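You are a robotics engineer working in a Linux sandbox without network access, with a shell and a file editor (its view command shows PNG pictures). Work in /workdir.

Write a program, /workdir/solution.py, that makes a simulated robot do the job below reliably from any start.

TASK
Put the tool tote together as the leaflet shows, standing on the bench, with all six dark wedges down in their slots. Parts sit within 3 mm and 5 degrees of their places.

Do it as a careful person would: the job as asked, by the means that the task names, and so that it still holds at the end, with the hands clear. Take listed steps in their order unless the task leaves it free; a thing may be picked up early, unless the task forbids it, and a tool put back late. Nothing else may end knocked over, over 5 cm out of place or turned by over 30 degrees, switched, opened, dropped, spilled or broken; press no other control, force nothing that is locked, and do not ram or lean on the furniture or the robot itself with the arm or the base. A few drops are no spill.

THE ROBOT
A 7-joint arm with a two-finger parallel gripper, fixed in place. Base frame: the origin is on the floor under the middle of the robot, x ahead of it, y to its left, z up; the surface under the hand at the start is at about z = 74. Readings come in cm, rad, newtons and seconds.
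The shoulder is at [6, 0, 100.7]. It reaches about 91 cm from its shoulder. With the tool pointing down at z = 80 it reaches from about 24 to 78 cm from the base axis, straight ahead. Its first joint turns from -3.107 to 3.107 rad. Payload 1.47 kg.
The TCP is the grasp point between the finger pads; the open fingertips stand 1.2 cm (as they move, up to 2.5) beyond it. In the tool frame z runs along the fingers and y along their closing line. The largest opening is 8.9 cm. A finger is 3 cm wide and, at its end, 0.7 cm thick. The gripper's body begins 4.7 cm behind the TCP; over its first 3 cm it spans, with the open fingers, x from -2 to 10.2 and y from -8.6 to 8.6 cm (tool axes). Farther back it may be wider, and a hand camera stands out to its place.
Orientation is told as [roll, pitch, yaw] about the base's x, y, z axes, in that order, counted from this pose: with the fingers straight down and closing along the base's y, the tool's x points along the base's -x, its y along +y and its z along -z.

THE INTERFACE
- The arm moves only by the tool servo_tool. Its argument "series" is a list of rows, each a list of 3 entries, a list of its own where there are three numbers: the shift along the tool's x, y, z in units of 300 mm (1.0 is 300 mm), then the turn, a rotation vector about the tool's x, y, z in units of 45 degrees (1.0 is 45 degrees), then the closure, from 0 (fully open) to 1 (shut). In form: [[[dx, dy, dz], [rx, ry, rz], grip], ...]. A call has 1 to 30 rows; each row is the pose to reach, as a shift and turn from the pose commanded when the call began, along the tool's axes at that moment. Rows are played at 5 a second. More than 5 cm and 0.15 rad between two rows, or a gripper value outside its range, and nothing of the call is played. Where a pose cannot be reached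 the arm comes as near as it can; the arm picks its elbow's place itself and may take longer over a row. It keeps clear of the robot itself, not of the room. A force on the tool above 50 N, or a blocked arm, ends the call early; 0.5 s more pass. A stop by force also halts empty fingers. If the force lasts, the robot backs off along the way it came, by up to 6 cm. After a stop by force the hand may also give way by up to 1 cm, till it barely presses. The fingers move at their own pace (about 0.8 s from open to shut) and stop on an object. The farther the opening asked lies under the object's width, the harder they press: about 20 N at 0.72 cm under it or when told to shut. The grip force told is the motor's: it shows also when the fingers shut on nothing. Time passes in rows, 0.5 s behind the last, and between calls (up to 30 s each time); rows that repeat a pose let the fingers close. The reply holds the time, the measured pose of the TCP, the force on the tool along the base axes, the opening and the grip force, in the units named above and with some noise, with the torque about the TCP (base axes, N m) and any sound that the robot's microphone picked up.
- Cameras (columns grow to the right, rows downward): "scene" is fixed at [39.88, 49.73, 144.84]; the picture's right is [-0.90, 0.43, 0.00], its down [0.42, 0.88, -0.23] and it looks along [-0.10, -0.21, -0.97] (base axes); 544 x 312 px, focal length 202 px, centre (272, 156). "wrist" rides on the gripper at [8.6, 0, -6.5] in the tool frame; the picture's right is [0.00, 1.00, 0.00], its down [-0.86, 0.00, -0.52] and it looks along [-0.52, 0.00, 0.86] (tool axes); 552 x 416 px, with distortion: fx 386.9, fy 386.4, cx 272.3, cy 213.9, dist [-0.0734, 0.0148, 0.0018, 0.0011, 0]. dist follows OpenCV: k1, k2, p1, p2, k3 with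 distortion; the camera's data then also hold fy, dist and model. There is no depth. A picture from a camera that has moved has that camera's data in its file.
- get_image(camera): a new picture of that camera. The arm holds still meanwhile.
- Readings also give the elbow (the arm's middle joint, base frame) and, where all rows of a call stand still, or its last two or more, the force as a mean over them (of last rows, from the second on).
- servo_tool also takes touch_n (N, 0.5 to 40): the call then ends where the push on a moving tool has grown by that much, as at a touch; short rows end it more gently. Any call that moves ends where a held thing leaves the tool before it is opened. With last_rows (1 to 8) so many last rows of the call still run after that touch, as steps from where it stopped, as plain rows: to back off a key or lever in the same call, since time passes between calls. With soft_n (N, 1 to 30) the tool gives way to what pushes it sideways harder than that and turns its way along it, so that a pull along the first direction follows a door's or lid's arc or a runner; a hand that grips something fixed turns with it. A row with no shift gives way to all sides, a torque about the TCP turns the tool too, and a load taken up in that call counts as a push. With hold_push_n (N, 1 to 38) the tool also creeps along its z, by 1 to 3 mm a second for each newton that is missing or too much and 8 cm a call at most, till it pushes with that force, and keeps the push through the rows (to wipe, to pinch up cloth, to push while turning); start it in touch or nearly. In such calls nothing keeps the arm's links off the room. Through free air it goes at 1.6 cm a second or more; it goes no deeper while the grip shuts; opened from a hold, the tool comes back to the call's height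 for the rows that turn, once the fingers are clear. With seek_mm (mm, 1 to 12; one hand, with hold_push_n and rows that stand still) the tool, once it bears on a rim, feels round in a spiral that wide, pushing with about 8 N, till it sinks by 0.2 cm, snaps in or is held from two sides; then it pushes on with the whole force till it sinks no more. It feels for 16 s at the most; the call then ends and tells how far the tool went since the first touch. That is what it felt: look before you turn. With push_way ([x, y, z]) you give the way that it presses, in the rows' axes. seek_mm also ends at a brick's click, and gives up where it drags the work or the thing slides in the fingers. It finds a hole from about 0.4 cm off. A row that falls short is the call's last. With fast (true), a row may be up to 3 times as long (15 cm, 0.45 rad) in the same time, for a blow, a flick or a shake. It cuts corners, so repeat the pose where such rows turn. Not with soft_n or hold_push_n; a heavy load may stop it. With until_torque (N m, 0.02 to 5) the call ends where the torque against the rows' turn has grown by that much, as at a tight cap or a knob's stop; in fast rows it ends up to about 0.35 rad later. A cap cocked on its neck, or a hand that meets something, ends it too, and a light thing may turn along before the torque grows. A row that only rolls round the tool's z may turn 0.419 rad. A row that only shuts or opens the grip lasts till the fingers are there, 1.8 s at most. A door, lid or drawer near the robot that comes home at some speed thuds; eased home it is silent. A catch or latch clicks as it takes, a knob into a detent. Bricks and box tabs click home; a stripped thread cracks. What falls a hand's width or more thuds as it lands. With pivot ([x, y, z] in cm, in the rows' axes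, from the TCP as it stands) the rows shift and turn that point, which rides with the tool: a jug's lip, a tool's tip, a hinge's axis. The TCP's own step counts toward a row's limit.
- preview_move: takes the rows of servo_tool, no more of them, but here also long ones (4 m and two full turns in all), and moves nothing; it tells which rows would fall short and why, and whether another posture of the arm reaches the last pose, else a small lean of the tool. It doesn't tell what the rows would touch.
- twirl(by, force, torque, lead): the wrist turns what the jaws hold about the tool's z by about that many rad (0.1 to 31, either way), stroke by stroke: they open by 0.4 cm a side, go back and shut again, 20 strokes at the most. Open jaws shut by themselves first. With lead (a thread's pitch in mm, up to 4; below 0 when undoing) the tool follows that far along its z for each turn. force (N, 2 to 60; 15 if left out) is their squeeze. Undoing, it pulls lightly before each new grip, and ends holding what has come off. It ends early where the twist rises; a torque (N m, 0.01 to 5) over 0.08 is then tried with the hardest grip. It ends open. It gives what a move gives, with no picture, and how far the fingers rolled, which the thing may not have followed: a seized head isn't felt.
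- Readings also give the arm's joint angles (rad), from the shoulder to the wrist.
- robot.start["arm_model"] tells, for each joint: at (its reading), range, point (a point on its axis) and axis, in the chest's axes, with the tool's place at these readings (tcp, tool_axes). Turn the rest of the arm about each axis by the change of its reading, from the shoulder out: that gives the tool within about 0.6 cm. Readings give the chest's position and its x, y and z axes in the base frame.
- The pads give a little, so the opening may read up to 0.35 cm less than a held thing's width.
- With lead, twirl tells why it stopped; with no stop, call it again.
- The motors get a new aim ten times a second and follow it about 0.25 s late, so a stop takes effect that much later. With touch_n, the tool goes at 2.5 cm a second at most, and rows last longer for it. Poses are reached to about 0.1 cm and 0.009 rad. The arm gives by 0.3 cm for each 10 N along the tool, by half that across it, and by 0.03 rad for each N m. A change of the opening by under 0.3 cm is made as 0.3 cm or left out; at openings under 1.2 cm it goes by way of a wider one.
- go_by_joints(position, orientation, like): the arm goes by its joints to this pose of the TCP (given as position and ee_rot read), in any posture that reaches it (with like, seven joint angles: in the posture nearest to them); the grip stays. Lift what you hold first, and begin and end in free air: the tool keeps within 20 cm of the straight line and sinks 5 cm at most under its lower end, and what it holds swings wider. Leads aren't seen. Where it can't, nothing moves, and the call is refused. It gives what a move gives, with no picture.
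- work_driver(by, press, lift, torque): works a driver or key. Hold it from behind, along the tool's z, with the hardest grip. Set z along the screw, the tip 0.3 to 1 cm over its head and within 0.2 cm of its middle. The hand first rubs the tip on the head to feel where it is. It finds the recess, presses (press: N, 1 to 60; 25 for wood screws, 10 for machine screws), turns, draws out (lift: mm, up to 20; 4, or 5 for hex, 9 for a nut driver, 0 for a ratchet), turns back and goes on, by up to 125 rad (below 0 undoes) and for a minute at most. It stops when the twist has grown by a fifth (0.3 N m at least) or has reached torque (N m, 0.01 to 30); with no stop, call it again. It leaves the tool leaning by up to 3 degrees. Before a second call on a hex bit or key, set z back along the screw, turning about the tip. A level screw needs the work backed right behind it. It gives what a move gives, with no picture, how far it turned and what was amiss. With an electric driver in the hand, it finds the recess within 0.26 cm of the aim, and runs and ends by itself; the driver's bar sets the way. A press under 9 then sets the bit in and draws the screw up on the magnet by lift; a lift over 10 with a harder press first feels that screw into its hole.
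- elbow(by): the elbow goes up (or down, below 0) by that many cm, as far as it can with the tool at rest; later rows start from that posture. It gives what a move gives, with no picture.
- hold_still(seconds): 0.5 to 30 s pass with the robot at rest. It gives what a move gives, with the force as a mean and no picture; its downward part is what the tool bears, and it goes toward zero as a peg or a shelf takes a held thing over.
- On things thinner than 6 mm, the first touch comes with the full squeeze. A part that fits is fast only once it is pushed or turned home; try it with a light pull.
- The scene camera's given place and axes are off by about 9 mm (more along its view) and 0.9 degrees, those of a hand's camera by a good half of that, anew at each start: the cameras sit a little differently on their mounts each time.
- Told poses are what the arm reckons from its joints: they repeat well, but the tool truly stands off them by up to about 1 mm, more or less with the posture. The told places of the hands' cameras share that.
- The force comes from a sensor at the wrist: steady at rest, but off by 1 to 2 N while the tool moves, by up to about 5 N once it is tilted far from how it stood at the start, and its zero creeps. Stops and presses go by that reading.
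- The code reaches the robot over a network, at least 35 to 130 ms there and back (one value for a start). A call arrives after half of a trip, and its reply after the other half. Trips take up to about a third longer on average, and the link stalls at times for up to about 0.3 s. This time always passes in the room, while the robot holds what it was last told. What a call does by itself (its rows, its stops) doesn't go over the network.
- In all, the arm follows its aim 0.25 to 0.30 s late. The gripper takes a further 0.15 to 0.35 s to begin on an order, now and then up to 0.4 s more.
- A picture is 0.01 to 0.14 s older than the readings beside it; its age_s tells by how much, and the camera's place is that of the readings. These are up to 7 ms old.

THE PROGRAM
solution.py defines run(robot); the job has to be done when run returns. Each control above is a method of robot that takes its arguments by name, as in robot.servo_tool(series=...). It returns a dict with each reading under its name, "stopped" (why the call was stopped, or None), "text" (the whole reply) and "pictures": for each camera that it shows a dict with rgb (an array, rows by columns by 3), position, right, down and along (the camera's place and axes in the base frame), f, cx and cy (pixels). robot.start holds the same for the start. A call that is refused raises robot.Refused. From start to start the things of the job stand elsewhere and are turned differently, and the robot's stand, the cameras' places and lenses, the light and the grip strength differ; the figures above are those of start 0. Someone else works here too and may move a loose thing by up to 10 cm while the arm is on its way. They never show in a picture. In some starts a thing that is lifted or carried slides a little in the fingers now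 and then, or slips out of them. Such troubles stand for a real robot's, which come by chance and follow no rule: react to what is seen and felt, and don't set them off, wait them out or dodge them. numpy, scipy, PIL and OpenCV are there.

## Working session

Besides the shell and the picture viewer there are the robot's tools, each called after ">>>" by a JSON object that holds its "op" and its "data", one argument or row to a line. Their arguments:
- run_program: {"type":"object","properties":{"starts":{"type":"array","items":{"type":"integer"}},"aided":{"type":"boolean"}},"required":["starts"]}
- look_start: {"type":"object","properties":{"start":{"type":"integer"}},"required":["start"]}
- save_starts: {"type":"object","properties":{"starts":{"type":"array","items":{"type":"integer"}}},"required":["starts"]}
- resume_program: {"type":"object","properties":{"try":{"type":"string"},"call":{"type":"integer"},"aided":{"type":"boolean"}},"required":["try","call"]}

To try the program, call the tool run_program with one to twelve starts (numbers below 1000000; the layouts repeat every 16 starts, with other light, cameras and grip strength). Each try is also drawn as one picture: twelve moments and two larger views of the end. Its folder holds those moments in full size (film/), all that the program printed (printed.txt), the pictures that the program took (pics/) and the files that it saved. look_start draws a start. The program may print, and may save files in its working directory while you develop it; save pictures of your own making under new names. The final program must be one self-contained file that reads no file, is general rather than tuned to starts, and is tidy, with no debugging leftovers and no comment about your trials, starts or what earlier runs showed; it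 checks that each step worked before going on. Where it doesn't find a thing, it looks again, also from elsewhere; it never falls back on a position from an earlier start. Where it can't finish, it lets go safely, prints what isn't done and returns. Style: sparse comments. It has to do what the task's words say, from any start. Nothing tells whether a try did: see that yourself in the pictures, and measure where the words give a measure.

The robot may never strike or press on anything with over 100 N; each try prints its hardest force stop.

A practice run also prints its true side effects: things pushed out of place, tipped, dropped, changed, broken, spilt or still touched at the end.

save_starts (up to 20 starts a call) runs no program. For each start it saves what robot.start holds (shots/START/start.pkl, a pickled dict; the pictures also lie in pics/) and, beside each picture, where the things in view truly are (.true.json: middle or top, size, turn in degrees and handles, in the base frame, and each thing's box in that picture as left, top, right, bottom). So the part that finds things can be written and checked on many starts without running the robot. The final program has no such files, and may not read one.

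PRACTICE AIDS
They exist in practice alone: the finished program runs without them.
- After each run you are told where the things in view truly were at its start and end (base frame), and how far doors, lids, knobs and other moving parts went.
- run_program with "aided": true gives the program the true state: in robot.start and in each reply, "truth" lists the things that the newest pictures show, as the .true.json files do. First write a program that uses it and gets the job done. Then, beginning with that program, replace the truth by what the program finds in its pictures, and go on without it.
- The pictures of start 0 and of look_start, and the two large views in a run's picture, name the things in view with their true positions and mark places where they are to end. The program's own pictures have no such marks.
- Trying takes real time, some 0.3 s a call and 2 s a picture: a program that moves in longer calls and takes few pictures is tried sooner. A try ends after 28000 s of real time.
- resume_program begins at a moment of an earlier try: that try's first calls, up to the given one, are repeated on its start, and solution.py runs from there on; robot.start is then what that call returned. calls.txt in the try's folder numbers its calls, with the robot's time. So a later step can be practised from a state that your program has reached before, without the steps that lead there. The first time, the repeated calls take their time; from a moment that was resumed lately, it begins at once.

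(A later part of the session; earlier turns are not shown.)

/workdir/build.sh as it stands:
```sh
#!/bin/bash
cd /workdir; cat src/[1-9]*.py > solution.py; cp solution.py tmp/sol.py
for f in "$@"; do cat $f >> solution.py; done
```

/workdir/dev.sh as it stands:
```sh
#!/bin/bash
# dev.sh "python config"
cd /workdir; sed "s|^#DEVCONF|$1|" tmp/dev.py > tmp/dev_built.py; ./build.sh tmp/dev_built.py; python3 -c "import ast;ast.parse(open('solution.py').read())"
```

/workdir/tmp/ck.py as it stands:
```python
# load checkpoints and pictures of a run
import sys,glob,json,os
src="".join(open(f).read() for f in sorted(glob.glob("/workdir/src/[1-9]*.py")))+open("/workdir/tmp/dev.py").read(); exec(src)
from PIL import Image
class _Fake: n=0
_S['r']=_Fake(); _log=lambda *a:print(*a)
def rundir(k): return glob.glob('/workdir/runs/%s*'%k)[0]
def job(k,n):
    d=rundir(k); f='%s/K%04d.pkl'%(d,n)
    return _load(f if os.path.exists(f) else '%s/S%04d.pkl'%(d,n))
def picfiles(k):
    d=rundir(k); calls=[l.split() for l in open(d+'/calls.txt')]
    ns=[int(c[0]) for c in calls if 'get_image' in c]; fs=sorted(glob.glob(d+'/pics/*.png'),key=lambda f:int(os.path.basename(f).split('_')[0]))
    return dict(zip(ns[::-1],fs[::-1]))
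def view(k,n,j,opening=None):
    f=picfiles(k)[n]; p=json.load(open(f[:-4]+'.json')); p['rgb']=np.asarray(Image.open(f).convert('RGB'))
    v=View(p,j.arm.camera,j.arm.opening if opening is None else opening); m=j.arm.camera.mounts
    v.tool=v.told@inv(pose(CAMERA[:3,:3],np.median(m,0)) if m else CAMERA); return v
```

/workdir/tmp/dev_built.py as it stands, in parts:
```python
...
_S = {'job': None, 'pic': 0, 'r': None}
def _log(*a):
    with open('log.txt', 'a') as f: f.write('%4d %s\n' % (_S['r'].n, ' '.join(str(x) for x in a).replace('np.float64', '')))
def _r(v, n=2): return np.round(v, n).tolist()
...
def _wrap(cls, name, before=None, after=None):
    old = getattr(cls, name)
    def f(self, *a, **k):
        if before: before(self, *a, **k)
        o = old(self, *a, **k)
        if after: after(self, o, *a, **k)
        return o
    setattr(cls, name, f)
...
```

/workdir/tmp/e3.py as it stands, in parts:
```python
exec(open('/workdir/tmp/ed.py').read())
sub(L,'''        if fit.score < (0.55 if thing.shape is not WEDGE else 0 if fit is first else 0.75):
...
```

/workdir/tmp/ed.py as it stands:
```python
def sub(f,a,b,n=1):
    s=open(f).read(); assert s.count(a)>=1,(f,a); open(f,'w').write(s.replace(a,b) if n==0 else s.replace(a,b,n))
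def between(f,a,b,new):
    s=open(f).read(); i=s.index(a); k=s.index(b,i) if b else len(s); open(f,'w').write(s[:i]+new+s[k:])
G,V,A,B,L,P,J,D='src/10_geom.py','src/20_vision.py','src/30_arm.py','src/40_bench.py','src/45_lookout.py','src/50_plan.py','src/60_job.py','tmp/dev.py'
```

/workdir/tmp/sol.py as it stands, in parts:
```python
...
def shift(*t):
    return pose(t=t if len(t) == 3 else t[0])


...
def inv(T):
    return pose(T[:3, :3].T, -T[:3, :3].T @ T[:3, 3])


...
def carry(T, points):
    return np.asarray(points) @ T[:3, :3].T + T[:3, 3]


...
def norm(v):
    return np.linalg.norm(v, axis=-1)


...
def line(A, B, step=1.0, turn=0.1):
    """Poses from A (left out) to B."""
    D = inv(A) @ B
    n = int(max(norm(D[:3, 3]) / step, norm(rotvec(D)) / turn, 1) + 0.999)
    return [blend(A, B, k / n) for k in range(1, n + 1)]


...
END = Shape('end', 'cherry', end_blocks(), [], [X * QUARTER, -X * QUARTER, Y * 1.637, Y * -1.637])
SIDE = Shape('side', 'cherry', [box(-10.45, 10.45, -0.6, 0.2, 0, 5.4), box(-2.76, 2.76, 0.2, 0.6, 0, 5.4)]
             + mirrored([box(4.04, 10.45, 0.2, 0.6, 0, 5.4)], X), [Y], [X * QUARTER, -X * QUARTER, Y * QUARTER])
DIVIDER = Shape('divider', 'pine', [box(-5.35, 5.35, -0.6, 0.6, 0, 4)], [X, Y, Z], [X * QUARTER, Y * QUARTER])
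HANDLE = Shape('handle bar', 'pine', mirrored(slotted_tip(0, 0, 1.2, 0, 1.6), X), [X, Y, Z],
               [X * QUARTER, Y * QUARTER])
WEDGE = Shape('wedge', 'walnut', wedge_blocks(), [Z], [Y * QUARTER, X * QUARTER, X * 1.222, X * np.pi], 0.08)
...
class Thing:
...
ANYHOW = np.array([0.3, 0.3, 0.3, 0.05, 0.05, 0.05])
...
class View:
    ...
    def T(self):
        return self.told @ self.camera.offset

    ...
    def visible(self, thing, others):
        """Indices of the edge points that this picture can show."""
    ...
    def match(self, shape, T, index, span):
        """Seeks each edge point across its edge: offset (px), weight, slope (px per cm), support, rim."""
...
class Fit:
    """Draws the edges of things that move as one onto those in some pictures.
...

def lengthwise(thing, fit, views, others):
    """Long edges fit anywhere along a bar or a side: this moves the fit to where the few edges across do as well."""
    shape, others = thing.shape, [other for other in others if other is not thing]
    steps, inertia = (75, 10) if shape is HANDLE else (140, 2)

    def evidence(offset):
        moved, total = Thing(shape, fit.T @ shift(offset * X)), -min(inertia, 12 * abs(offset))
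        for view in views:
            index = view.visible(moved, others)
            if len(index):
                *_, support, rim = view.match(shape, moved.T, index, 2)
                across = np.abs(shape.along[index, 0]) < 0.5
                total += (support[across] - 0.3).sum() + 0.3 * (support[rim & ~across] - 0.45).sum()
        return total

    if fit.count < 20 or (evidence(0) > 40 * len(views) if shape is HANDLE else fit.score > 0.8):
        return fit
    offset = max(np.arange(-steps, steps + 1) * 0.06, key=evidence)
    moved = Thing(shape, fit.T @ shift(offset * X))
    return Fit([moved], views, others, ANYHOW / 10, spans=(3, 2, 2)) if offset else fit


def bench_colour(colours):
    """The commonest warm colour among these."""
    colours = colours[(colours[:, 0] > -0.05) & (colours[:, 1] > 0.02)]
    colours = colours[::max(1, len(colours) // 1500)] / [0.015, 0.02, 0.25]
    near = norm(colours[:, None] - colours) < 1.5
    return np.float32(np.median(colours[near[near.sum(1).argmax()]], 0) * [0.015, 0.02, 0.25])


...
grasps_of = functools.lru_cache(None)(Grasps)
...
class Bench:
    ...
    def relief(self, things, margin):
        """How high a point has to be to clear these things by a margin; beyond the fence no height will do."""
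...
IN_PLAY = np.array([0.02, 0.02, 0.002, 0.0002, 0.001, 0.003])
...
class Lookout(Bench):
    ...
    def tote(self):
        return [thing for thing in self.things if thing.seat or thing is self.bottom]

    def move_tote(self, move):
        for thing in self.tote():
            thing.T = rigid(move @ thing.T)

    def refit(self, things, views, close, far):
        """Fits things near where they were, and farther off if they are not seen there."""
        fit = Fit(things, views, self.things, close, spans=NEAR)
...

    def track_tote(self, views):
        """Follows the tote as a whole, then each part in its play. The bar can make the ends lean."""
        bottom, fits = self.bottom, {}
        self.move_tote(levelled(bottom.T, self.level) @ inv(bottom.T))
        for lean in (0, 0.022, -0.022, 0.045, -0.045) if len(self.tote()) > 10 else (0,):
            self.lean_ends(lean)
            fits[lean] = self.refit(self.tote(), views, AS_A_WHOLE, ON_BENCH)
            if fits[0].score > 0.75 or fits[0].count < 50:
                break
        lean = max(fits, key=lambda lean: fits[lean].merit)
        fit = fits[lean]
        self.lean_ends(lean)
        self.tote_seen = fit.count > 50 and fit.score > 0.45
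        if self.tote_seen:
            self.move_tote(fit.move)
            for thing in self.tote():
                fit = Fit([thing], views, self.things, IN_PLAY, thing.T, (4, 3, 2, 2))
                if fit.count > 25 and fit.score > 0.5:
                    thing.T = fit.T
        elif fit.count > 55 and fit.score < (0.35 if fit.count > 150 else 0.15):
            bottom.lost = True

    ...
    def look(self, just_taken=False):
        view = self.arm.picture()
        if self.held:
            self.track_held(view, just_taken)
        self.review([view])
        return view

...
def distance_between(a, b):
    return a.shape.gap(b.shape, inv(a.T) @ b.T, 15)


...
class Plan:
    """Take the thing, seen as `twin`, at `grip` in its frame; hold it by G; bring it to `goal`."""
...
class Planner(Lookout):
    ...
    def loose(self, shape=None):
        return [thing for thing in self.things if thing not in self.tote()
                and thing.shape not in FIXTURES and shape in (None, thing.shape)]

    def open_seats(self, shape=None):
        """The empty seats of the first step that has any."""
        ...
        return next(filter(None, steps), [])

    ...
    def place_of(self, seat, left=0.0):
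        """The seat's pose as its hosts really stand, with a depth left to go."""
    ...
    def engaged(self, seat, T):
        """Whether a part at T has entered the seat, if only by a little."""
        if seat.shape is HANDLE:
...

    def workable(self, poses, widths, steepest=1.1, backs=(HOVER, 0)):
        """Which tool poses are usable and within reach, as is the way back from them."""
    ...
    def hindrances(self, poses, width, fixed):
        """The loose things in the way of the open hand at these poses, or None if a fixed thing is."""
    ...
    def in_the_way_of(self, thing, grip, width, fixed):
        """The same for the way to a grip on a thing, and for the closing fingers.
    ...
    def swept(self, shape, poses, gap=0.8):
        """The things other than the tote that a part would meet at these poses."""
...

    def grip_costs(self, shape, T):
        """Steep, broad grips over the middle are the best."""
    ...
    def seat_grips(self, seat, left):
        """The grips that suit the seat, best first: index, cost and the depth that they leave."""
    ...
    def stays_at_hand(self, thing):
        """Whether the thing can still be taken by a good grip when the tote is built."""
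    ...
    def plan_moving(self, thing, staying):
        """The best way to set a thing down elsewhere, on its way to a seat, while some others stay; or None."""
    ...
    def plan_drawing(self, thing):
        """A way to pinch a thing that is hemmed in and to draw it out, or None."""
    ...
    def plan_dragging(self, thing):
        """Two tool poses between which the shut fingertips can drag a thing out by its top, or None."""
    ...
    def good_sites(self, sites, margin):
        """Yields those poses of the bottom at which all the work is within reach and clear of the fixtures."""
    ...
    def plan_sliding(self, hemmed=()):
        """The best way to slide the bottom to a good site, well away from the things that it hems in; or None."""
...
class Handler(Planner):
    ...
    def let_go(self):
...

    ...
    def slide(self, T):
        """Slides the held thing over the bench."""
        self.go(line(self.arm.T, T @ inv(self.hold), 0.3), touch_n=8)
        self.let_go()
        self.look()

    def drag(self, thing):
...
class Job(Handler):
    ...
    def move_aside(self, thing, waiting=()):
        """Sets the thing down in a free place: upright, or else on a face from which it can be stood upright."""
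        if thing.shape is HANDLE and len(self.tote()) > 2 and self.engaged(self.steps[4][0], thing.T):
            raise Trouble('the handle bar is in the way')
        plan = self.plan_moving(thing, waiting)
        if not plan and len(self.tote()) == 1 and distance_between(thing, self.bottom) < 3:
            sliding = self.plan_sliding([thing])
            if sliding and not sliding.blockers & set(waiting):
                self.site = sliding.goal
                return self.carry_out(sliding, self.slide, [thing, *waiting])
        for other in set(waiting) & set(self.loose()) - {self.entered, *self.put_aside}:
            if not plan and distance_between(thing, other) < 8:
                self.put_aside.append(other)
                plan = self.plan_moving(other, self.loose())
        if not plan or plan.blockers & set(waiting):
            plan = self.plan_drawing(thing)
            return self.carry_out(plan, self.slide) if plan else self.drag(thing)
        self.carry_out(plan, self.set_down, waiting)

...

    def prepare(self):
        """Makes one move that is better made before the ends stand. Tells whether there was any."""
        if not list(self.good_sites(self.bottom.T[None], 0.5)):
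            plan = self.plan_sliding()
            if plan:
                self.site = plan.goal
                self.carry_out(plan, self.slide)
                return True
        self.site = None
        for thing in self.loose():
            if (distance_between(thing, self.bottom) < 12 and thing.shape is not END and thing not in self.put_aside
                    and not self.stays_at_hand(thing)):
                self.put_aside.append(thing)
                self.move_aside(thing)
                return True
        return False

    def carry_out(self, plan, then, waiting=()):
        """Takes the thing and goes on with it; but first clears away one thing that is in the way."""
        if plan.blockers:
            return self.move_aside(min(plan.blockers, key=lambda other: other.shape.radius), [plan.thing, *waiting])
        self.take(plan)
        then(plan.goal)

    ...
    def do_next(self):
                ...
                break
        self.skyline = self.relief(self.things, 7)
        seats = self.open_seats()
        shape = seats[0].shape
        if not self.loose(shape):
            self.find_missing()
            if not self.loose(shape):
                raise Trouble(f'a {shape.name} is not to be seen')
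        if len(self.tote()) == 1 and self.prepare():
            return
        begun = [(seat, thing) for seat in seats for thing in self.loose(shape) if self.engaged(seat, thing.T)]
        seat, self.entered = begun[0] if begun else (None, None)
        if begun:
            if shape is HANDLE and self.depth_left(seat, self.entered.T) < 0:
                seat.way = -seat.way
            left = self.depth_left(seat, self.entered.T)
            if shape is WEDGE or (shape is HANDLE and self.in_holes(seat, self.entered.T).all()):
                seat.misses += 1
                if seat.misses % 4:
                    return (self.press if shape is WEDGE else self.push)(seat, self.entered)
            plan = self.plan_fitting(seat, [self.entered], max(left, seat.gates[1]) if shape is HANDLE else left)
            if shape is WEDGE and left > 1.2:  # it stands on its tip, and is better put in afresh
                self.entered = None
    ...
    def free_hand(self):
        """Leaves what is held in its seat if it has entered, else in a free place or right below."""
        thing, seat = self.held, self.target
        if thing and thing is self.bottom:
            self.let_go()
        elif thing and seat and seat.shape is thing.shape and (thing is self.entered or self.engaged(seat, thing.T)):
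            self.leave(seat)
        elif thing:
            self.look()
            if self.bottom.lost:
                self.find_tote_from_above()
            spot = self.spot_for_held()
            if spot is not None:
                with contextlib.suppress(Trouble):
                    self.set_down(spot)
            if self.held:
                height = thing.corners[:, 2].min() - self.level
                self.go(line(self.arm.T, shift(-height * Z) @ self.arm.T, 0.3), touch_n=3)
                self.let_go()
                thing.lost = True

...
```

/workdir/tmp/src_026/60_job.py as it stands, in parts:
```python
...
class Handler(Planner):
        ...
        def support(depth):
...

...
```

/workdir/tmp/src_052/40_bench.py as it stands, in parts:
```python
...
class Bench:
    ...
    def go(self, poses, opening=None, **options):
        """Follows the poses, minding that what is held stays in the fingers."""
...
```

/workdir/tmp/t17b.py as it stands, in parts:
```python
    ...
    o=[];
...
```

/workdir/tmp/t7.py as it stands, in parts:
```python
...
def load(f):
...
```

```bash
cd /workdir; export OMP_NUM_THREADS=1; python3 tmp/t17b.py | cut -c1-420 | head -24; grep -n "def end_blocks" -A14 src/10_geom.py; ls runs/053_start370 | grep -v "^[KLS]0\|^[KLS]1"
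```

```text
748
[((0, np.float64(0.0)), 498), ((0, np.float64(0.5)), 103), ((0, np.float64(1.0)), 20), ((0, np.float64(1.5)), 15), ((0, np.float64(2.0)), 1), ((0, np.float64(2.5)), 18), ((0, np.float64(3.0)), 2), ((0, np.float64(3.5)), 1), ((1, np.float64(0.0)), 515), ((1, np.float64(0.5)), 89), ((1, np.float64(1.0)), 14), ((1, np.float64(1.5)), 7), ((1, np.float64(2.0)), 32), ((1, np.float64(2.5)), 1)]
040_start280 488/8/m0:0,1(23) 490/5/m0:0,0 492/5/m0:0,0 494/5/m0:0,0 496/5/m0:0,0 542/8/m0:0,0.5(6) 544/5/m0:0,0.5(4) 546/5/m0:0.5(1),0.5(4) 548/5/m0:0,0.5(4) 550/5/m0:0,0.5(5)
040_start282 467/8/m0:1(10),0 469/5/m0:1(8),0 471/5/m0:0.5(7),0 473/5/m0:0.5(2),0 475/5/m0:0.5(3),0 535/8/m0:0,0 537/5/m0:0,0 539/5/m0:0,0 541/5/m0:0,0
040_start285 477/7/m0:-0.5(6),2(30) 478/7/m0:0,1.5(31) 502/8/m0:0,1.5(35) 504/5/m0:0,2(30) 506/5/m0:0,2(34) 508/5/m0:0,2(36) 519/5/m1:0,2(35) 521/5/m1:0,2(33) 531/5/m2:0,1.5(44) 533/5/m2:0,2(31) 543/5/m3:0,1.5(32) 545/5/m3:0,2(33) 606/8/m3:0,0 608/5/m3:-0.5(6),0
040_start287 484/8/m0:0.5(11),0 486/5/m0:0.5(10),0 488/5/m0:1(9),0 551/7/m0:0,0 553/5/m0:0,0 555/5/m0:0,0 557/5/m0:0,0 559/5/m0:0,0
040_start290 527/9/m0:-1.5(15),1.5(30) 529/5/m0:-0.5(9),0 531/5/m0:-0.5(1),0 533/5/m0:0,0 535/5/m0:0,0 537/5/m0:0,0 603/8/m0:0,0.5(9) 605/5/m0:0,0.5(2) 607/5/m0:0,0 609/5/m0:0,0 611/5/m0:0,0
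041_start293 502/8/m0:-1.5(23),0 504/5/m0:-1(15),0 506/5/m0:-0.5(7),0 508/5/m0:-2.5(10),0 553/8/m0:-1(2),0 555/5/m0:-0.5(5),0 557/4/m0:-0.5(4),0 559/5/m0:-0.5(12),0 561/5/m0:-0.5(10),0
041_start295 526/8/m0:1(27),0 528/5/m0:1(24),0 530/5/m0:1.5(17),0 532/5/m0:1.5(19),0 574/8/m0:0.5(14),0 576/5/m0:0.5(11),0 578/5/m0:0.5(7),0 580/5/m0:0.5(3),0 582/5/m0:0,0 584/5/m0:0.5(3),0.5(1)
045_start305 499/8/m0:0,1(30) 501/5/m0:0,1(24) 503/5/m0:0,0.5(9) 505/5/m0:0,0 568/8/m0:0,0.5(2) 570/5/m0:0,0 572/5/m0:0,0 574/5/m0:0,0 576/5/m0:0,0
045_start310 625/8/m0:3(3),0
045_start313 477/8/m0:1(13),0 479/5/m0:1(16),0 481/5/m0:1(11),0 483/5/m0:0.5(6),0 485/5/m0:0.5(8),0 487/5/m0:0.5(7),0 489/5/m0:0.5(4),0 531/8/m0:0,-0.5(2) 533/5/m0:0,0 535/5/m0:0,0 537/5/m0:0,0 539/5/m0:0,0
045_start314 530/8/m0:1.5(16),0 532/5/m0:1.5(21),0 534/5/m0:1.5(20),0 536/5/m0:1.5(16),0 538/5/m0:1.5(18),0 540/5/m0:1.5(17),0 566/6/m0:0.5(3),0 643/8/m0:-3(25),0 645/5/m0:-2.5(24),0 647/5/m0:-2.5(24),0 649/5/m0:-2.5(30),0 671/4/m1:-2.5(20),0 673/5/m1:-2.5(31),0 675/5/m1:-2.5(29),0
048_start1061 514/8/m0:0,0.5(12) 516/5/m0:0,0 518/5/m0:0,0 562/8/m0:0,0 564/5/m0:0,-0.5(1) 566/5/m0:0,0 568/5/m0:0,-1(2) 570/5/m0:0,0
048_start324 518/8/m0:0.5(8),0 520/5/m0:0,0 522/5/m0:0,0 524/5/m0:0,0 526/5/m0:0,0 570/8/m0:0,0.5(1) 572/5/m0:0,0 574/5/m0:0,-0.5(3) 576/5/m0:0,-2.5(3)
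048_start328 508/8/m0:0,1(31) 510/5/m0:0,0.5(28) 512/5/m0:0,0.5(16) 514/5/m0:0,0.5(11) 516/5/m0:0,0.5(4) 560/8/m0:0,0.5(5) 562/5/m0:0,0.5(2) 564/5/m0:0,0.5(2) 566/5/m0:0,0.5(4) 568/5/m0:0,0.5(2)
048_start329 470/8/m0:0,0 472/5/m0:0,0 474/5/m0:0,0 476/5/m0:0,0 478/5/m0:0,0 521/8/m0:0.5(2),0 523/5/m0:0.5(2),0 525/5/m0:0,-1(4) 527/5/m0:0,-1(4) 529/5/m0:0,-1(4)
048_start330 507/8/m0:0,0 509/5/m0:0,0 511/4/m0:0,0 513/5/m0:0,0 515/5/m0:0,0 577/8/m0:0,-1(7) 579/5/m0:0,-0.5(8) 581/5/m0:0,-0.5(4) 583/5/m0:0,-0.5(6) 585/5/m0:0,-0.5(6)
048_start331 477/8/m0:-0.5(12),1.5(26) 479/5/m0:-0.5(12),2(25) 481/5/m0:-0.5(2),2(29) 483/5/m0:0,2(32) 492/5/m1:0,2(32) 494/5/m1:0,2(26) 503/5/m2:0,2(30) 505/5/m2:0,2(28) 507/5/m2:0,2(28) 509/5/m2:0,2(31) 511/5/m2:0,2(31) 513/5/m2:0,2(32) 523/5/m3:0,2(29) 525/5/m3:0,2(32)
048_start335 524/8/m0:2.5(26),0 526/5/m0:2.5(16),0 528/5/m0:2.5(20),0 530/5/m0:2.5(18),0 532/5/m0:2.5(22),0 534/5/m0:2.5(21),0 556/5/m1:1.5(5),0 558/5/m1:1.5(7),0 621/8/m1:0,0 623/5/m1:0,0 625/5/m0:0,0 627/5/m0:0,0 629/5/m0:0,0
050_start336 452/8/m0:1(15),0 454/5/m0:0,0 456/5/m0:0,0 458/5/m0:0,0 460/5/m0:0.5(1),0 504/8/m0:0,-1(4) 506/5/m0:0,0 508/4/m0:0.5(2),0.5(2) 510/5/m0:0,0 512/5/m0:0,-0.5(1) 514/5/m0:0,-0.5(2)
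050_start337 483/8/m0:-0.5(8),1(28) 485/5/m0:0,0.5(22) 487/5/m0:0,0 551/7/m0:0,0.5(1) 553/5/m0:-0.5(3),0.5(3) 555/5/m0:0,0.5(4) 557/5/m0:0,0.5(4) 559/5/m0:0,0.5(5) 561/5/m0:0,0.5(6)
050_start338 512/8/m0:-1(19),0 514/5/m0:-0.5(8),0 516/4/m0:-0.5(14),0 518/5/m0:-0.5(10),0 520/5/m0:-0.5(8),0 522/5/m0:-0.5(10),0 584/8/m0:0,0 586/5/m0:0,0 588/4/m0:0,0 590/5/m0:0,0 592/5/m0:0,0
050_start339 500/8/m0:-0.5(10),0 502/5/m0:-0.5(12),0 504/5/m0:0,0 506/5/m0:0,0 551/8/m0:1(16),0 553/5/m0:1(12),0 555/5/m0:1(4),0 557/5/m0:0,0
211:def end_blocks():
212-    def roof(y):
213-        return 16.4 - (y - 2.6) * 7.2 / 4.3
214-
215-    return [box(-1.7, 1.7, -6.9, 6.9, 0, 1.2), box(-0.7, 0.7, -6.9, 6.9, 1.2, 2.56),
216-            box(-0.7, 0.7, -1.26, 1.26, 2.56, 4.04), box(-0.7, 0.7, -2.6, 2.6, 4.04, 13.36),
217-            box(-0.7, 0.7, -2.6, 2.6, 15.04, 16.4), box(-0.7, -0.65, -1.24, 1.24, 13.36, 15.04),
218-            *mirrored([box(-0.7, 0.7, 1.24, 2.6, 13.36, 15.04), box(-0.7, 0.7, 3.94, 4.96, 2.56, 4.04),
219-                       box(-0.7, 0.7, 2.6, 4.96, 4.04, 16.4, roof(4.96)),
220-                       box(-0.7, 0.2, 4.96, 6.24, 2.56, roof(4.96), roof(6.24)),
221-                       box(-0.7, 0.7, 6.24, 6.9, 2.56, roof(6.24), 9.2)], Y)]
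222-
223-
224-def wedge_blocks():
225-    tip = np.r_[box(-0.4, 0.4, -0.4, 0.4, 0, 1)[:4], box(-0.585, 0.585, -0.585, 0.585, 0, 0.6)[4:]]
calls.txt
film
film.png
log.txt
pics
printed.txt
solution.py
```

```bash
cd /workdir; cat > tmp/t18.py <<'E'
exec(open('/workdir/tmp/ck.py').read())
r=pickle.load(open('/workdir/tmp/t16b_0.pkl','rb'))+pickle.load(open('/workdir/tmp/t16b_1.pkl','rb'))
off=np.arange(-7,8)*0.05; seen=collections.Counter()
for k,n,left,ms,sc in sorted(r,key=lambda x:x[:2]):
    for a,s in enumerate(sc):
        i=s.argmax()
        if s[i]-s[7]>12 and abs(off[i])>0.12 and seen[k,a,round(off[i],1)]<1:
            seen[k,a,round(off[i],1)]+=1
            j=job(k,n); v=view(k,n,j)
            sides=sorted([t for t in j.tote() if t.shape is SIDE],key=lambda t:norm(t.middle-v.T[:3,3]))
            t=sides[a]; o=inv(j.place_of(t.seat))@t.T; o2=inv(j.bottom.T@t.seat.T)@t.T
            print(k,n,a,'scan %.2f gain %.0f'%(off[i],s[i]-s[7]),'model vs place %.2f'%o[0,3],'vs bottom %.2f'%o2[0,3],'sum %.2f'%(o[0,3]+off[i]),'ends',[round((inv(j.bottom.T@e.seat.T)@e.T)[0,3],2) for e in j.tote() if e.shape is END])
E
export OMP_NUM_THREADS=1; python3 tmp/t18.py | sed 's/np.float64//g' | cut -c1-200
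```

```text
040_start285 477 1 scan 0.20 gain 29 model vs place 0.01 vs bottom -0.01 sum 0.21 ends [(-0.03), (-0.06)]
040_start290 527 0 scan -0.15 gain 15 model vs place -0.00 vs bottom -0.15 sum -0.15 ends [(0.07), (-0.21)]
040_start290 527 1 scan 0.15 gain 30 model vs place 0.02 vs bottom 0.15 sum 0.17 ends [(0.07), (-0.21)]
041_start293 502 0 scan -0.15 gain 23 model vs place -0.09 vs bottom -0.02 sum -0.24 ends [(-0.08), (-0.02)]
041_start295 530 0 scan 0.15 gain 17 model vs place 0.01 vs bottom -0.05 sum 0.16 ends [(0.03), (-0.1)]
045_start314 530 0 scan 0.15 gain 15 model vs place -0.00 vs bottom 0.00 sum 0.15 ends [(-0.13), (-0.12)]
045_start314 643 0 scan -0.30 gain 25 model vs place 0.12 vs bottom 0.11 sum -0.18 ends [(-0.11), (-0.14)]
045_start314 645 0 scan -0.25 gain 24 model vs place 0.11 vs bottom 0.10 sum -0.14 ends [(-0.14), (-0.14)]
048_start331 477 1 scan 0.15 gain 26 model vs place 0.01 vs bottom -0.04 sum 0.16 ends [(-0.1), (-0.01)]
048_start335 524 0 scan 0.25 gain 26 model vs place -0.01 vs bottom -0.00 sum 0.24 ends [(-0.06), (-0.02)]
050_start347 486 1 scan 0.20 gain 31 model vs place 0.05 vs bottom 0.00 sum 0.25 ends [(-0.04), (-0.13)]
053_start360 463 1 scan 0.15 gain 30 model vs place 0.00 vs bottom -0.02 sum 0.15 ends [(-0.09), (-0.01)]
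053_start361 489 0 scan 0.25 gain 43 model vs place 0.00 vs bottom -0.01 sum 0.25 ends [(-0.03), (-0.11)]
053_start366 543 0 scan 0.20 gain 40 model vs place 0.03 vs bottom 0.03 sum 0.23 ends [(-0.05), (-0.13)]
053_start366 547 0 scan 0.35 gain 24 model vs place 0.06 vs bottom 0.04 sum 0.41 ends [(-0.05), (-0.16)]
053_start370 502 0 scan -0.20 gain 24 model vs place 0.03 vs bottom -0.03 sum -0.17 ends [(-0.02), (-0.07)]
053_start370 502 1 scan 0.15 gain 34 model vs place 0.02 vs bottom 0.02 sum 0.17 ends [(-0.02), (-0.07)]
053_start370 544 0 scan -0.30 gain 27 model vs place 0.07 vs bottom 0.01 sum -0.23 ends [(0.01), (-0.07)]
053_start370 600 0 scan -0.35 gain 22 model vs place 0.10 vs bottom 0.04 sum -0.25 ends [(0.04), (-0.07)]
053_start370 801 1 scan -0.20 gain 29 model vs place 0.07 vs bottom 0.09 sum -0.13 ends [(0.09), (-0.09)]
```

```bash
cd /workdir; cat > tmp/e60.py <<'E'
exec(open('tmp/ed.py').read())
between(V,'def lengthwise(','def bench_colour','''def evidence_across(shape, T, views, others):
    """How well the few edges across a bar or a side fit. Its long edges fit anywhere along it."""
    thing, total = Thing(shape, T), 0.0
    for view in views:
        index = view.visible(thing, others)
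        if len(index):
            *_, support, rim = view.match(shape, T, index, 2)
            across = np.abs(shape.along[index, 0]) < 0.5
            total += (support[across] - 0.3).sum() + 0.3 * (support[rim & ~across] - 0.45).sum()
    return total


def lengthwise(thing, fit, views, others):
    """Moves the fit of a bar or a side along it to where the edges across fit as well."""
    shape, others = thing.shape, [other for other in others if other is not thing]
    steps, inertia = (75, 10) if shape is HANDLE else (140, 2)

    def evidence(offset):
        return evidence_across(shape, fit.T @ shift(offset * X), views, others) - min(inertia, 12 * abs(offset))

    if fit.count < 20 or (evidence(0) > 40 * len(views) if shape is HANDLE else fit.score > 0.8):
        return fit
    offset = max(np.arange(-steps, steps + 1) * 0.06, key=evidence)
    moved = Thing(shape, fit.T @ shift(offset * X))
    return Fit([moved], views, others, ANYHOW / 10, spans=(3, 2, 2)) if offset else fit


''')
sub(L,'''    def track_tote(self, views):''','''    def track_side(self, side, views):
        """Follows a side in its play along the tote, which moves the dividers' grooves."""
        others = [other for other in self.things if other is not side]
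        now = (inv(self.bottom.T @ side.seat.T) @ side.T)[0, 3]
        offsets = [0, *(np.arange(-6, 7) * 0.05 - now)]
        evidence = [evidence_across(SIDE, side.T @ shift(offset * X), views, others) for offset in offsets]
        if max(evidence) > evidence[0] + 11 * len(views):
            side.T = side.T @ shift(offsets[np.argmax(evidence)] * X)

    def track_tote(self, views):''')
sub(L,'''            for thing in self.tote():
                fit = Fit([thing], views, self.things, IN_PLAY, thing.T, (4, 3, 2, 2))
''','''            for thing in self.tote():
                if thing.shape is SIDE and self.held and self.held.shape is DIVIDER:
                    self.track_side(thing, views)
                fit = Fit([thing], views, self.things, IN_PLAY, thing.T, (4, 3, 2, 2))
''')
open(D,'a').write('''_wrap(Lookout, 'track_side', lambda j, s, v: _S.update(sT=s.T), lambda j, o, s, v: s.T is _S['sT'] or _log('  side moved', _r(s.seat.aside), _r((inv(_S['sT']) @ s.T)[0, 3])))
''')
E
python3 tmp/e60.py; ./dev.sh "MAX_TROUBLE=14; STOP_AFTER=10; RESUME='/workdir/runs/053_start370/S0492.pkl'"; grep -n "" runs/053_start370/log.txt | grep "== next" | cut -c1-100
```

```text
2:  26 == next end done 0 clock 56.1 cpu 33
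8:  36 == next end done 0 clock 105.5 cpu 36
18:  54 == next end done 0 clock 139.7 cpu 44
28:  77 == next end done 0 clock 189.9 cpu 54
38: 100 == next end done 0 clock 234.0 cpu 58
58: 147 == next end done 1 clock 315.4 cpu 69
68: 170 == next end done 1 clock 364.8 cpu 71
94: 227 == next wedge done 2 clock 458.2 cpu 83
110: 261 == next wedge done 3 clock 518.9 cpu 90
127: 294 == next wedge done 4 clock 583.9 cpu 98
143: 327 == next wedge done 5 clock 648.1 cpu 103
159: 358 == next side done 6 clock 706.7 cpu 107
183: 416 == next side done 7 clock 808.5 cpu 119
193: 437 == next side done 7 clock 857.2 cpu 125
217: 492 == next divider done 8 clock 951.4 cpu 135
260: 573 == next divider done 8 clock 1083.7 cpu 151
305: 666 == next divider done 8 clock 1225.9 cpu 165
363: 792 == next divider done 8 clock 1425.0 cpu 193
407: 890 == next divider done 8 clock 1597.0 cpu 212
461:1023 == next divider done 9 clock 1799.9 cpu 226
471:1045 == next divider done 9 clock 1849.4 cpu 229
499:1104 == next handle bar done 10 clock 1941.0 cpu 236
528:1143 == next handle bar done 10 clock 2011.2 cpu 245
554:1176 == next handle bar done 10 clock 2069.2 cpu 254
576:1214 == next handle bar done 10 clock 2139.2 cpu 266
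587:1228 == next wedge done 11 clock 2183.8 cpu 284
603:1266 == next wedge done 12 clock 2250.3 cpu 289
```

>>> {"op": "resume_program", "data": {
  "try": "053_start370",
  "call": 492
}}

```text
start 370: the program ran to its end; ended at 1165 s after 120 calls; force stops 0; side effects: none; picture: runs/054_start370/film.png
truly, at the start (base frame, cm): tote bottom middle [45.6, 49.3, 76.0], turned 129.0 degrees; tote end middle [31.6, 62.6, 82.2], turned -58.0 degrees; tote end middle [65.7, 28.5, 82.2], turned 149.0 degrees; grooved side middle [24.5, 71.0, 76.7], turned 46.0 degrees; grooved side middle [72.3, 22.2, 76.7], turned 60.0 degrees; tote divider middle [17.0, 49.8, 76.0], turned 161.0 degrees; tote divider middle [78.3, 4.9, 76.0], turned -125.0 degrees; handle bar middle [41.5, 34.1, 74.8], turned -31.0 degrees; tusk wedge middle [25.3, 64.6, 76.1], turned 127.0 degrees; tusk wedge middle [29.2, 47.3, 76.1], turned -89.0 degrees; tusk wedge middle [57.5, 33.2, 76.1], turned -151.0 degrees; tusk wedge middle [25.0, 54.5, 76.1], turned 25.0 degrees; tusk wedge middle [64.2, 39.0, 76.1], turned -61.0 degrees; tusk wedge middle [54.6, 16.5, 76.1], turned -71.0 degrees; key stand middle [32.7, 29.9, 75.4], turned -45.0 degrees
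truly, at the end (base frame, cm): tote bottom middle [45.6, 46.8, 76.0], turned 135.0 degrees; tote end middle [38.0, 54.5, 82.2], turned -46.0 degrees; tote end middle [53.2, 39.1, 82.2], turned 135.0 degrees; grooved side middle [41.7, 42.7, 79.3], turned -45.0 degrees; grooved side middle [49.6, 50.7, 79.3], turned 135.0 degrees; tote divider middle [43.3, 49.1, 80.0], turned -135.0 degrees; tote divider middle [48.0, 44.3, 80.0], turned 45.0 degrees; handle bar middle [41.0, 32.0, 74.8], turned -45.0 degrees; tusk wedge middle [25.3, 64.6, 76.1], turned 127.0 degrees; tusk wedge middle [35.2, 53.6, 77.9], turned -46.0 degrees; tusk wedge middle [39.0, 57.3, 77.9], turned -45.0 degrees; key stand middle [32.7, 29.9, 75.4], turned -45.0 degrees; leaflet middle [70.5, 60.1, 87.3], turned -51.0 degrees
seated 10 cpu 22
```

```bash
cd /workdir; cut -c1-170 runs/054_start370/log.txt
```

```text
 492 == next divider done 8 clock 951.4 cpu 1
 492 take divider [17.0, 49.8, 75.9] G [-0.0, 0.0, 2.85] tilt 0.0 w 1.2 goal 0.0
 495 look  tote 0.00/0 [45.59, 46.95, 73.87]  
 498 look held 0.88/97 d[-0.02, -0.0, 0.03] r[0.001, -0.002, -0.001] tote 0.00/0 [45.59, 46.95, 73.87]  
 498   opening 1.2
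 498   route low 36 4 top 12.0
 502   side moved [0.0, 1.0, 0.0] 0.18
 502   side moved [-0.0, -1.0, -0.0] -0.17
 502 look held 0.91/97 d[-0.02, 0.0, 0.01] r[0.001, -0.002, -0.002] left 8.00 miss [[-4.5, 9.3, -0.2], [-4.8, 9.3, 0.2]] rot [-0.003, 0.003, -0.003] tote 0.78/383 [45.61,
 502   route short 0 4 top 11.2
 504 look held 0.86/97 d[-0.02, 0.0, 0.01] r[0.001, -0.002, -0.002] left 4.93 miss [[-5.4, -0.6, 0.0], [-5.7, -0.6, -0.0]] rot [0.0, 0.004, -0.003] tote 0.88/305 [45.57, 
 504 align 4.0 0
 506 look held 0.92/97 d[-0.02, 0.0, 0.01] r[0.0, -0.002, -0.001] left 4.61 miss [[0.0, -1.1, -2.7], [0.2, -1.0, 2.8]] rot [-0.051, 0.005, 0.002] tote 0.86/297 [45.6, 46.
 514   creep True steps 7 of 0.67 F [-0.6, -0.6, -0.6, -0.5, -0.5, -0.4, -0.4, -0.4]
 518   creep False steps 3 of 0.4 F [-0.2, -0.3, 0.1, 1.9]
 524   creep True steps 5 of 0.54 F [-0.0, 0.8, 1.2, 0.2, -0.0, -0.2]
 526 look held 0.94/94 d[-0.02, 0.0, 0.01] r[0.001, -0.002, -0.001] left 3.73 miss [[-0.0, 0.4, 0.2], [-0.2, 0.4, -0.2]] rot [0.004, 0.004, -0.002] tote 0.86/326 [45.53, 
 526 advance 0.3
 528 look held 0.94/59 d[-0.02, 0.01, 0.01] r[0.0, -0.002, -0.001] left 1.72 miss [[-0.2, 0.2, 0.3], [-0.4, 0.2, -0.3]] rot [0.006, 0.005, -0.002] tote 0.94/234 [45.54, 4
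 530 look held 0.90/35 d[-0.02, 0.01, 0.02] r[0.0, -0.002, -0.001] left 0.28 miss [[-0.2, 0.3, 0.3], [-0.5, 0.3, -0.3]] rot [0.006, 0.006, -0.002] tote 0.95/194 [45.55, 4
 535   creep False steps 4 of 0.7 F [-0.4, -0.5, -0.3, 0.9, 4.0]
 538 look  tote 0.87/414 [45.58, 46.84, 73.91]  
 538 check True False [-0.0, 0.13, 0.0] [0.0, -0.0, -0.006]
 538 == next divider done 9 clock 1029.0 cpu 9
 538 take divider [78.3, 4.8, 75.9] G [-3.8, 0.0, 2.85] tilt 0.0 w 1.2 goal [63.5, 12.5, 73.9]
 542 look  tote 0.00/0 [45.58, 46.84, 73.87]  
 545 look held 0.25/1 d[-0.13, 0.0, 0.18] r[0.0, -0.004, 0.0] tote 0.00/0 [45.58, 46.84, 73.87]  
 545   opening 1.2
 545 set_down
 545   route low 27 3 top 2.5
 549 look held 0.18/1 d[-0.13, 0.0, 0.18] r[0.0, -0.004, 0.0] tote 0.00/0 [45.58, 46.84, 73.87]  
 558   creep False steps 7 of 2.5 F [-0.2, -0.2, -0.3, -0.4, -0.3, -0.3, -0.3, 1.6]
 561 look  tote 0.00/0 [45.58, 46.84, 73.87]  
 561 == next divider done 9 clock 1080.5 cpu 12
 561 take divider [63.4, 12.4, 75.9] G [-0.0, 0.0, 2.85] tilt 0.0 w 1.2 goal 0.0
 563 look  tote 0.00/0 [45.58, 46.84, 73.87]  
 566 look held 0.92/128 d[0.05, -0.0, 0.23] r[-0.002, -0.005, -0.0] tote 0.00/0 [45.58, 46.84, 73.87]  
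 566   opening 1.2
 566   route low 52 4 top 12.3
 570 look held 0.88/128 d[0.05, -0.0, 0.23] r[-0.0, -0.005, -0.0] left 7.93 miss [[4.2, 8.9, 0.2], [4.3, 8.9, -0.2]] rot [0.004, 0.002, 0.0] tote 0.71/496 [45.62, 46.83, 
 570   route short 0 4 top 11.1
 572 look held 0.87/128 d[0.05, -0.0, 0.23] r[-0.0, -0.005, -0.0] left 5.00 miss [[4.6, 1.2, 0.2], [4.7, 1.2, -0.2]] rot [0.003, 0.002, 0.001] tote 0.74/426 [45.63, 46.83
 572 align 4.0 0
 574 look held 0.86/128 d[0.05, -0.0, 0.23] r[0.002, -0.005, -0.001] left 4.69 miss [[-0.6, -0.5, -2.8], [-0.5, -0.4, 2.8]] rot [-0.052, 0.003, 0.001] tote 0.76/411 [45.6
 576 look held 0.86/128 d[0.05, -0.0, 0.23] r[0.001, -0.005, -0.001] left 4.58 miss [[0.4, -1.1, -2.9], [0.3, -0.9, 2.9]] rot [-0.055, -0.0, -0.001] tote 0.76/400 [45.63,
 578 look held 0.87/128 d[0.05, -0.0, 0.23] r[0.001, -0.005, -0.001] left 4.62 miss [[-0.5, -2.1, -3.2], [-0.3, -1.9, 3.3]] rot [-0.061, 0.003, 0.002] tote 0.74/393 [45.6
 580 look held 0.86/128 d[0.05, -0.0, 0.23] r[0.001, -0.005, -0.001] left 4.54 miss [[-0.2, -1.9, -2.8], [-0.0, -1.7, 2.9]] rot [-0.053, 0.0, 0.002] tote 0.74/391 [45.61,
 587   creep True steps 6 of 0.6 F [-0.4, -0.4, -0.4, -0.4, -0.3, -0.4, -0.5]
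 591   creep False steps 3 of 0.4 F [-0.2, -0.3, -0.3, 2.1]
 597   creep True steps 5 of 0.54 F [-0.4, -0.3, 0.7, 0.7, 1.1, -0.3]
 599 look held 0.83/126 d[0.05, -0.0, 0.23] r[0.001, -0.005, -0.0] left 3.74 miss [[0.4, 1.0, -0.2], [0.8, 1.0, 0.2]] rot [-0.003, 0.0, 0.003] tote 0.82/391 [45.61, 46.83
 599 advance 0.3
 601 look held 0.93/92 d[0.05, 0.0, 0.23] r[0.0, -0.005, 0.0] left 1.74 miss [[-0.3, 0.0, -0.2], [-0.2, 0.0, 0.2]] rot [-0.004, 0.001, 0.001] tote 0.86/284 [45.57, 46.82,
 603 look held 0.91/69 d[0.05, 0.0, 0.23] r[0.0, -0.005, -0.0] left 0.29 miss [[-0.2, 0.8, -0.2], [0.0, 0.8, 0.2]] rot [-0.004, 0.001, 0.002] tote 0.87/226 [45.55, 46.83,
 609   creep False steps 5 of 0.7 F [-0.3, -0.3, -0.2, 0.0, 0.1, 2.0]
 612 look  tote 0.91/496 [45.59, 46.83, 73.9]  
 612 check True False [-0.05, -0.17, -0.0] [0.0, 0.0, 0.001]
 612 == next handle bar done 10 clock 1165.0 cpu 22
```

```bash
cd /workdir; cat > tmp/e61.py <<'E'
exec(open('tmp/ed.py').read())
between(J,'    def prepare(self):','    def carry_out(','''    def prepare(self, seats):
        """Makes one move that is better made before the tote grows. Tells whether there was any."""
        bare, due = len(self.tote()) == 1, self.loose(seats[0].shape)
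        if bare and not list(self.good_sites(self.bottom.T[None], 0.5)):
            plan = self.plan_sliding()
            if plan:
                self.site = plan.goal
                self.carry_out(plan, self.slide)
                return True
        self.site = None
        for thing in self.loose():
            if (thing in self.put_aside or (thing in due and len(due) <= len(seats))
                    or any(self.engaged(seat, thing.T) for seat in self.open_seats(thing.shape))):
                continue
            if (bare or thing.sought) and distance_between(thing, self.bottom) < 12 and not self.stays_at_hand(thing):
                self.put_aside.append(thing)
                self.move_aside(thing)
                return True
        return False

''')
sub(J,'''        if len(self.tote()) == 1 and self.prepare():
            return
        begun = [(seat, thing) for seat in seats for thing in self.loose(shape) if self.engaged(seat, thing.T)]
        seat, self.entered = begun[0] if begun else (None, None)
''','''        begun = [(seat, thing) for seat in seats for thing in self.loose(shape) if self.engaged(seat, thing.T)]
        seat, self.entered = begun[0] if begun else (None, None)
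        if not begun and self.prepare(seats):
            return
''')
sub(J,'''        self.go(line(self.arm.T, T @ inv(self.hold), 0.3), touch_n=8)
        self.let_go()
        self.look()
''','''        thing, before = self.held, self.held.T
        self.go(line(self.arm.T, T @ inv(self.hold), 0.3), touch_n=8)
        self.let_go()
        if thing.seat:
            move, thing.T = thing.T @ inv(before), before
            self.move_tote(move)
        self.look()
''')
sub(J,'''        if thing and thing is self.bottom:
            self.let_go()''','''        if thing in self.tote():
            self.let_go()''')
sub(J,'''            plan = self.plan_drawing(thing)
''','''            plan = self.plan_drawing(thing) or self.plan_shifting(thing)
''')
open(P,'a').write('''
    def plan_shifting(self, hemmed):
        """A way to slide the wedged tote by its bar or a side, away from a thing that it hems in; or None."""
        bottom, tote = self.bottom, self.tote()
        along, across, _ = carry(inv(bottom.T), hemmed.middle)
        if self.open_seats()[0].step < 2 or abs(along) > 16 or not 5 < abs(across) < 13:
            return None
        for length, part in itertools.product((6, 4.5, 3), (part for part in tote if part.shape in (HANDLE, SIDE))):
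            moves = np.array([shift(-k * length * np.sign(across) * bottom.T[:3, 1]) for k in (0.3, 0.6, 1)])
            if (not list(self.good_sites(moves[-1:] @ bottom.T, 0))
                    or any(self.swept(other.shape, moves @ other.T) - {hemmed} for other in tote)):
                continue
            grasps = grasps_of(part.shape)
            for i in np.argsort(self.grip_costs(part.shape, part.T))[:24]:
                G, width = grasps.G[i], grasps.width[i]
                if (self.workable(np.r_[[part.T], moves @ part.T] @ G, width).all()
                        and self.in_the_way_of(part, part.T @ G, width, tote) == set()
                        and self.hindrances(moves @ part.T @ G, width, []) == set()):
                    return Plan(part, np.eye(4), G, width, moves[-1] @ part.T, 0, set())
''')
E
python3 tmp/e61.py; sed -n 1,75p src/40_bench.py; grep -n "== next\|TROUBLE\|found\|take" runs/053_start366/log.txt | cut -c1-150 | tail -48
```

```text
# ---------------------------------------------------------------- the bench

class Chart:
    """A figure for each spot of the ground round the robot."""
    CELL, LOW = 0.5, -130
    SPOTS = floor_grid((LOW, LOW), (-LOW, -LOW), CELL)

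    def __init__(self, values):
        self.values = values

    @classmethod
    def cells(cls, points):
        return np.clip(((points[..., :2] - cls.LOW) / cls.CELL + 0.5).astype(int), 0, len(cls.SPOTS) - 1)

    @classmethod
    def covered(cls, outlines):
        image = np.zeros(cls.SPOTS.shape[:2], np.uint8)
        for points in outlines:
            cv2.fillConvexPoly(image, cv2.convexHull(cls.cells(points).astype(np.int32)), 1)
        return image

    @classmethod
    def distances(cls, covered):
        return cls(cv2.distanceTransform(1 - covered, cv2.DIST_L2, 5) * cls.CELL)

    def __call__(self, points):
        cells = self.cells(points)
        return self.values[cells[..., 1], cells[..., 0]]


def cheapest_way(rates, places, first, last):
    """The cheapest chain of neighbouring cells in a grid, given each cell's place and its cost per cm."""
    cells, edges = np.arange(rates.size).reshape(rates.shape), []
    rates, places = rates.ravel(), places.reshape(rates.size, -1)
    for step in list(itertools.product((-1, 0, 1), repeat=3))[:13]:
        a, b = (cells[tuple(slice(max(0, k), n + min(0, k)) for k, n in zip(way, cells.shape))].ravel()
                for way in (step, np.negative(step)))
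        off = places[a] - places[b]
        costs = (norm(off[:, :-1]) + np.abs(off[:, -1]) + 0.01) * (rates[a] + rates[b])
        edges.append(np.c_[costs, a, b][costs < np.inf])
    costs, a, b = np.concatenate(edges).T
    graph = coo_matrix((costs, (a.astype(int), b.astype(int))), (rates.size,) * 2)
    towards, chain = csgraph.dijkstra(graph, False, cells[last], True)[1], [cells[first]]
    while towards[chain[-1]] >= 0:
        chain.append(towards[chain[-1]])
    return [np.unravel_index(cell, cells.shape) for cell in chain] if chain[-1] == cells[last] else None


class Bench:
    """Knows what stands where, and how to get about and look without touching it."""

    def __init__(self, robot):
        self.arm = Arm(robot)
        self.things, self.level, self.floor = [], 74.0, 0.0
        self.bottom = self.outline = self.square = self.ahead = self.visited = self.fence = None
        self.held = self.hold = self.first_hold = self.width = None
        self.dice, self.unrest = np.random.default_rng(0), 0.0  # unrest grows while things go wrong

    def of(self, shape):
        return [thing for thing in self.things if thing.shape is shape]

    @contextlib.contextmanager
    def aloft(self, height):
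        """Keeps the hand this high over the bench while things may stand where none is known."""
        self.floor = height
        try:
            yield
        finally:
            self.floor = 0

    def set_outline(self, points, ahead):
        """The bench reaches at least as far as these points; the key stand lies along its edge."""
        self.square = spin(heading(self.of(STAND)[0].T[:, 0]) * Z) if self.of(STAND) else np.eye(4)
        local = carry(inv(self.square), points)
174: 386 == next side done 6 clock 733.2 cpu 113
175: 386 take side [68.1, 7.2, 76.6] G [-1.3, 0.0, 4.85] tilt 0.0 w 1.2 goal 0.0
181: 396 TROUBLE the side has slid in the fingers
189: 410 == next side done 6 clock 786.0 cpu 118
190: 410 take side [30.6, 42.5, 76.6] G [-1.3, 0.0, 4.85] tilt 0.0 w 1.2 goal 0.0
215: 470 == next side done 7 clock 877.9 cpu 123
216: 470 take side [29.9, 54.0, 76.6] G [-1.3, 0.0, 4.85] tilt 0.0 w 1.2 goal 0.0
241: 532 == next divider done 8 clock 986.7 cpu 136
242: 532 take divider [51.7, 6.7, 75.9] G [-0.0, 0.0, 2.85] tilt 0.0 w 1.2 goal 0.0
263: 582 == next divider done 9 clock 1070.9 cpu 141
264: 582 take divider [14.7, 42.4, 75.9] G [-0.0, 0.0, 2.85] tilt 0.0 w 1.2 goal 0.0
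270: 594 TROUBLE the divider has slid in the fingers
277: 607 == next divider done 9 clock 1129.0 cpu 144
278: 607 take divider [30.3, 42.4, 75.9] G [-0.0, 0.0, 2.85] tilt 0.0 w 1.2 goal 0.0
300: 656 == next handle bar done 10 clock 1202.0 cpu 149
301: 656 take handle bar [62.0, 29.0, 74.7] G [-7.5, 0.0, 2.6] tilt 0.01 w 2.4 goal 20.9
329: 697 == next handle bar done 10 clock 1275.6 cpu 159
330: 697 take handle bar [30.7, 41.9, 86.9] G [9.0, 0.0, 1.75] tilt 0.11 w 2.4 goal 4.6
355: 730 == next handle bar done 10 clock 1333.1 cpu 166
356: 730 take handle bar [42.7, 30.2, 88.2] G [-7.5, 0.0, 1.75] tilt 0.01 w 2.4 goal 2.6
358: 734 TROUBLE things have moved
359: 734 == next handle bar done 10 clock 1343.7 cpu 168
360: 734 take handle bar [42.6, 30.3, 87.9] G [-7.5, 0.0, 1.75] tilt 0.06 w 2.4 goal 2.6
381: 772 == next handle bar done 10 clock 1399.3 cpu 179
389: 783 == next wedge done 11 clock 1429.8 cpu 190
390: 783 take wedge [43.7, 16.7, 76.0] G [0.08, 0.0, 5.82] tilt 0.26 w 2.4 goal 0.7
405: 821 == next wedge done 12 clock 1502.5 cpu 197
407: 821 TROUBLE the wedge cannot be moved
408: 821 == next wedge done 12 clock 1502.5 cpu 212
410: 821 TROUBLE the wedge cannot be moved
411: 821 == next wedge done 12 clock 1502.5 cpu 220
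413: 821 TROUBLE the wedge cannot be moved
414: 821 == next wedge done 12 clock 1502.5 cpu 229
416: 821 TROUBLE the wedge cannot be moved
420: 836 == next wedge done 12 clock 1563.0 cpu 255
422: 836 TROUBLE the wedge cannot be moved
423: 836 == next wedge done 12 clock 1563.0 cpu 264
425: 836 TROUBLE the wedge cannot be moved
426: 836 == next wedge done 12 clock 1563.0 cpu 273
428: 836 TROUBLE the wedge cannot be moved
432: 851 == next wedge done 12 clock 1622.7 cpu 300
434: 851 TROUBLE the wedge cannot be moved
435: 851 == next wedge done 12 clock 1622.7 cpu 309
437: 851 TROUBLE the wedge cannot be moved
438: 851 == next wedge done 12 clock 1622.7 cpu 318
440: 851 TROUBLE the wedge cannot be moved
444: 865 == next wedge done 12 clock 1681.2 cpu 344
446: 865 TROUBLE the wedge cannot be moved
```

```bash
cd /workdir; cat > tmp/t19.py <<'E'
exec(open('/workdir/tmp/ck.py').read())
import time
j=job('053_start366',821); w=j.loose(WEDGE)[0]
print('bottom',_r(j.bottom.middle),'r',norm((j.bottom.middle-j.arm.shoulder)[:2]),'wedge',_r(carry(inv(j.bottom.T),w.middle)),_r(w.T[2,:3]))
b=j.bottom; across=carry(inv(b.T),w.middle)[1]
for L in 0,3,4.5,6:
    m=shift(-L*np.sign(across)*b.T[:3,1])
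    print(L,'site ok',len(list(j.good_sites((m@b.T)[None],0))),[[t.shape.name for t in j.swept(o.shape,[m@o.T])] for o in j.tote() if j.swept(o.shape,[m@o.T])])
t=time.time(); p=j.plan_shifting(w); print(p and (p.thing.shape.name,_r(p.G[:3,3]),p.width,_r(p.goal[:3,3]-p.thing.T[:3,3])),time.time()-t)
for L in 3,4.5,6:
    j=job('053_start366',821); w=j.loose(WEDGE)[0]
    j.move_tote(shift(-L*np.sign(across)*b.T[:3,1])); j.skyline=j.relief(j.things,7)
    p=j.plan_moving(w,()); d=j.plan_drawing(w); s=j.open_seats()[0]
    print(L,'moving',p and p.cost,'drawing',bool(d),'drag',j.plan_dragging(w) is not None,'seat grips',len(j.seat_grips(s,s.start)))
# prevention
import re
for n in [int(l.split()[0]) for l in open(rundir('053_start366')+'/log.txt') if '== next' in l][:14]:
    j=job('053_start366',n)
    print(n,len(j.tote()),[(t.shape.name,t in j.put_aside,j.stays_at_hand(t),round(distance_between(t,j.bottom),1)) for t in j.loose() if t.sought])
E
export OMP_NUM_THREADS=1; python3 tmp/t19.py 2>&1 | sed 's/np.float64//g' | cut -c1-220
```

```text
bottom [45.92, 26.93, 75.95] r 48.15137510508952 wedge [-12.11, 0.01, 14.88] [-0.0, 0.01, 1.0]
0 site ok 1 [['wedge'], ['wedge']]
3 site ok 1 [['wedge'], ['wedge']]
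4.5 site ok 1 [['wedge']]
6 site ok 1 [['wedge']]
None 4.2438507080078125e-05
3 moving None drawing True drag True seat grips 417
4.5 moving 6.588049436303594 drawing True drag True seat grips 416
6 moving 5.674806964417789 drawing True drag True seat grips 416
28 1 []
51 1 []
73 1 []
93 1 []
104 1 []
181 1 [('wedge', True, False, (1.4))]
204 2 [('wedge', False, False, (1.4))]
264 2 [('wedge', False, False, (1.4))]
293 3 [('wedge', False, False, (1.4))]
323 4 [('wedge', False, False, (1.4))]
354 5 [('wedge', False, False, (1.4))]
386 6 [('wedge', False, False, (1.4))]
410 7 [('wedge', False, False, (1.4))]
470 7 [('wedge', False, False, (1.4))]
```

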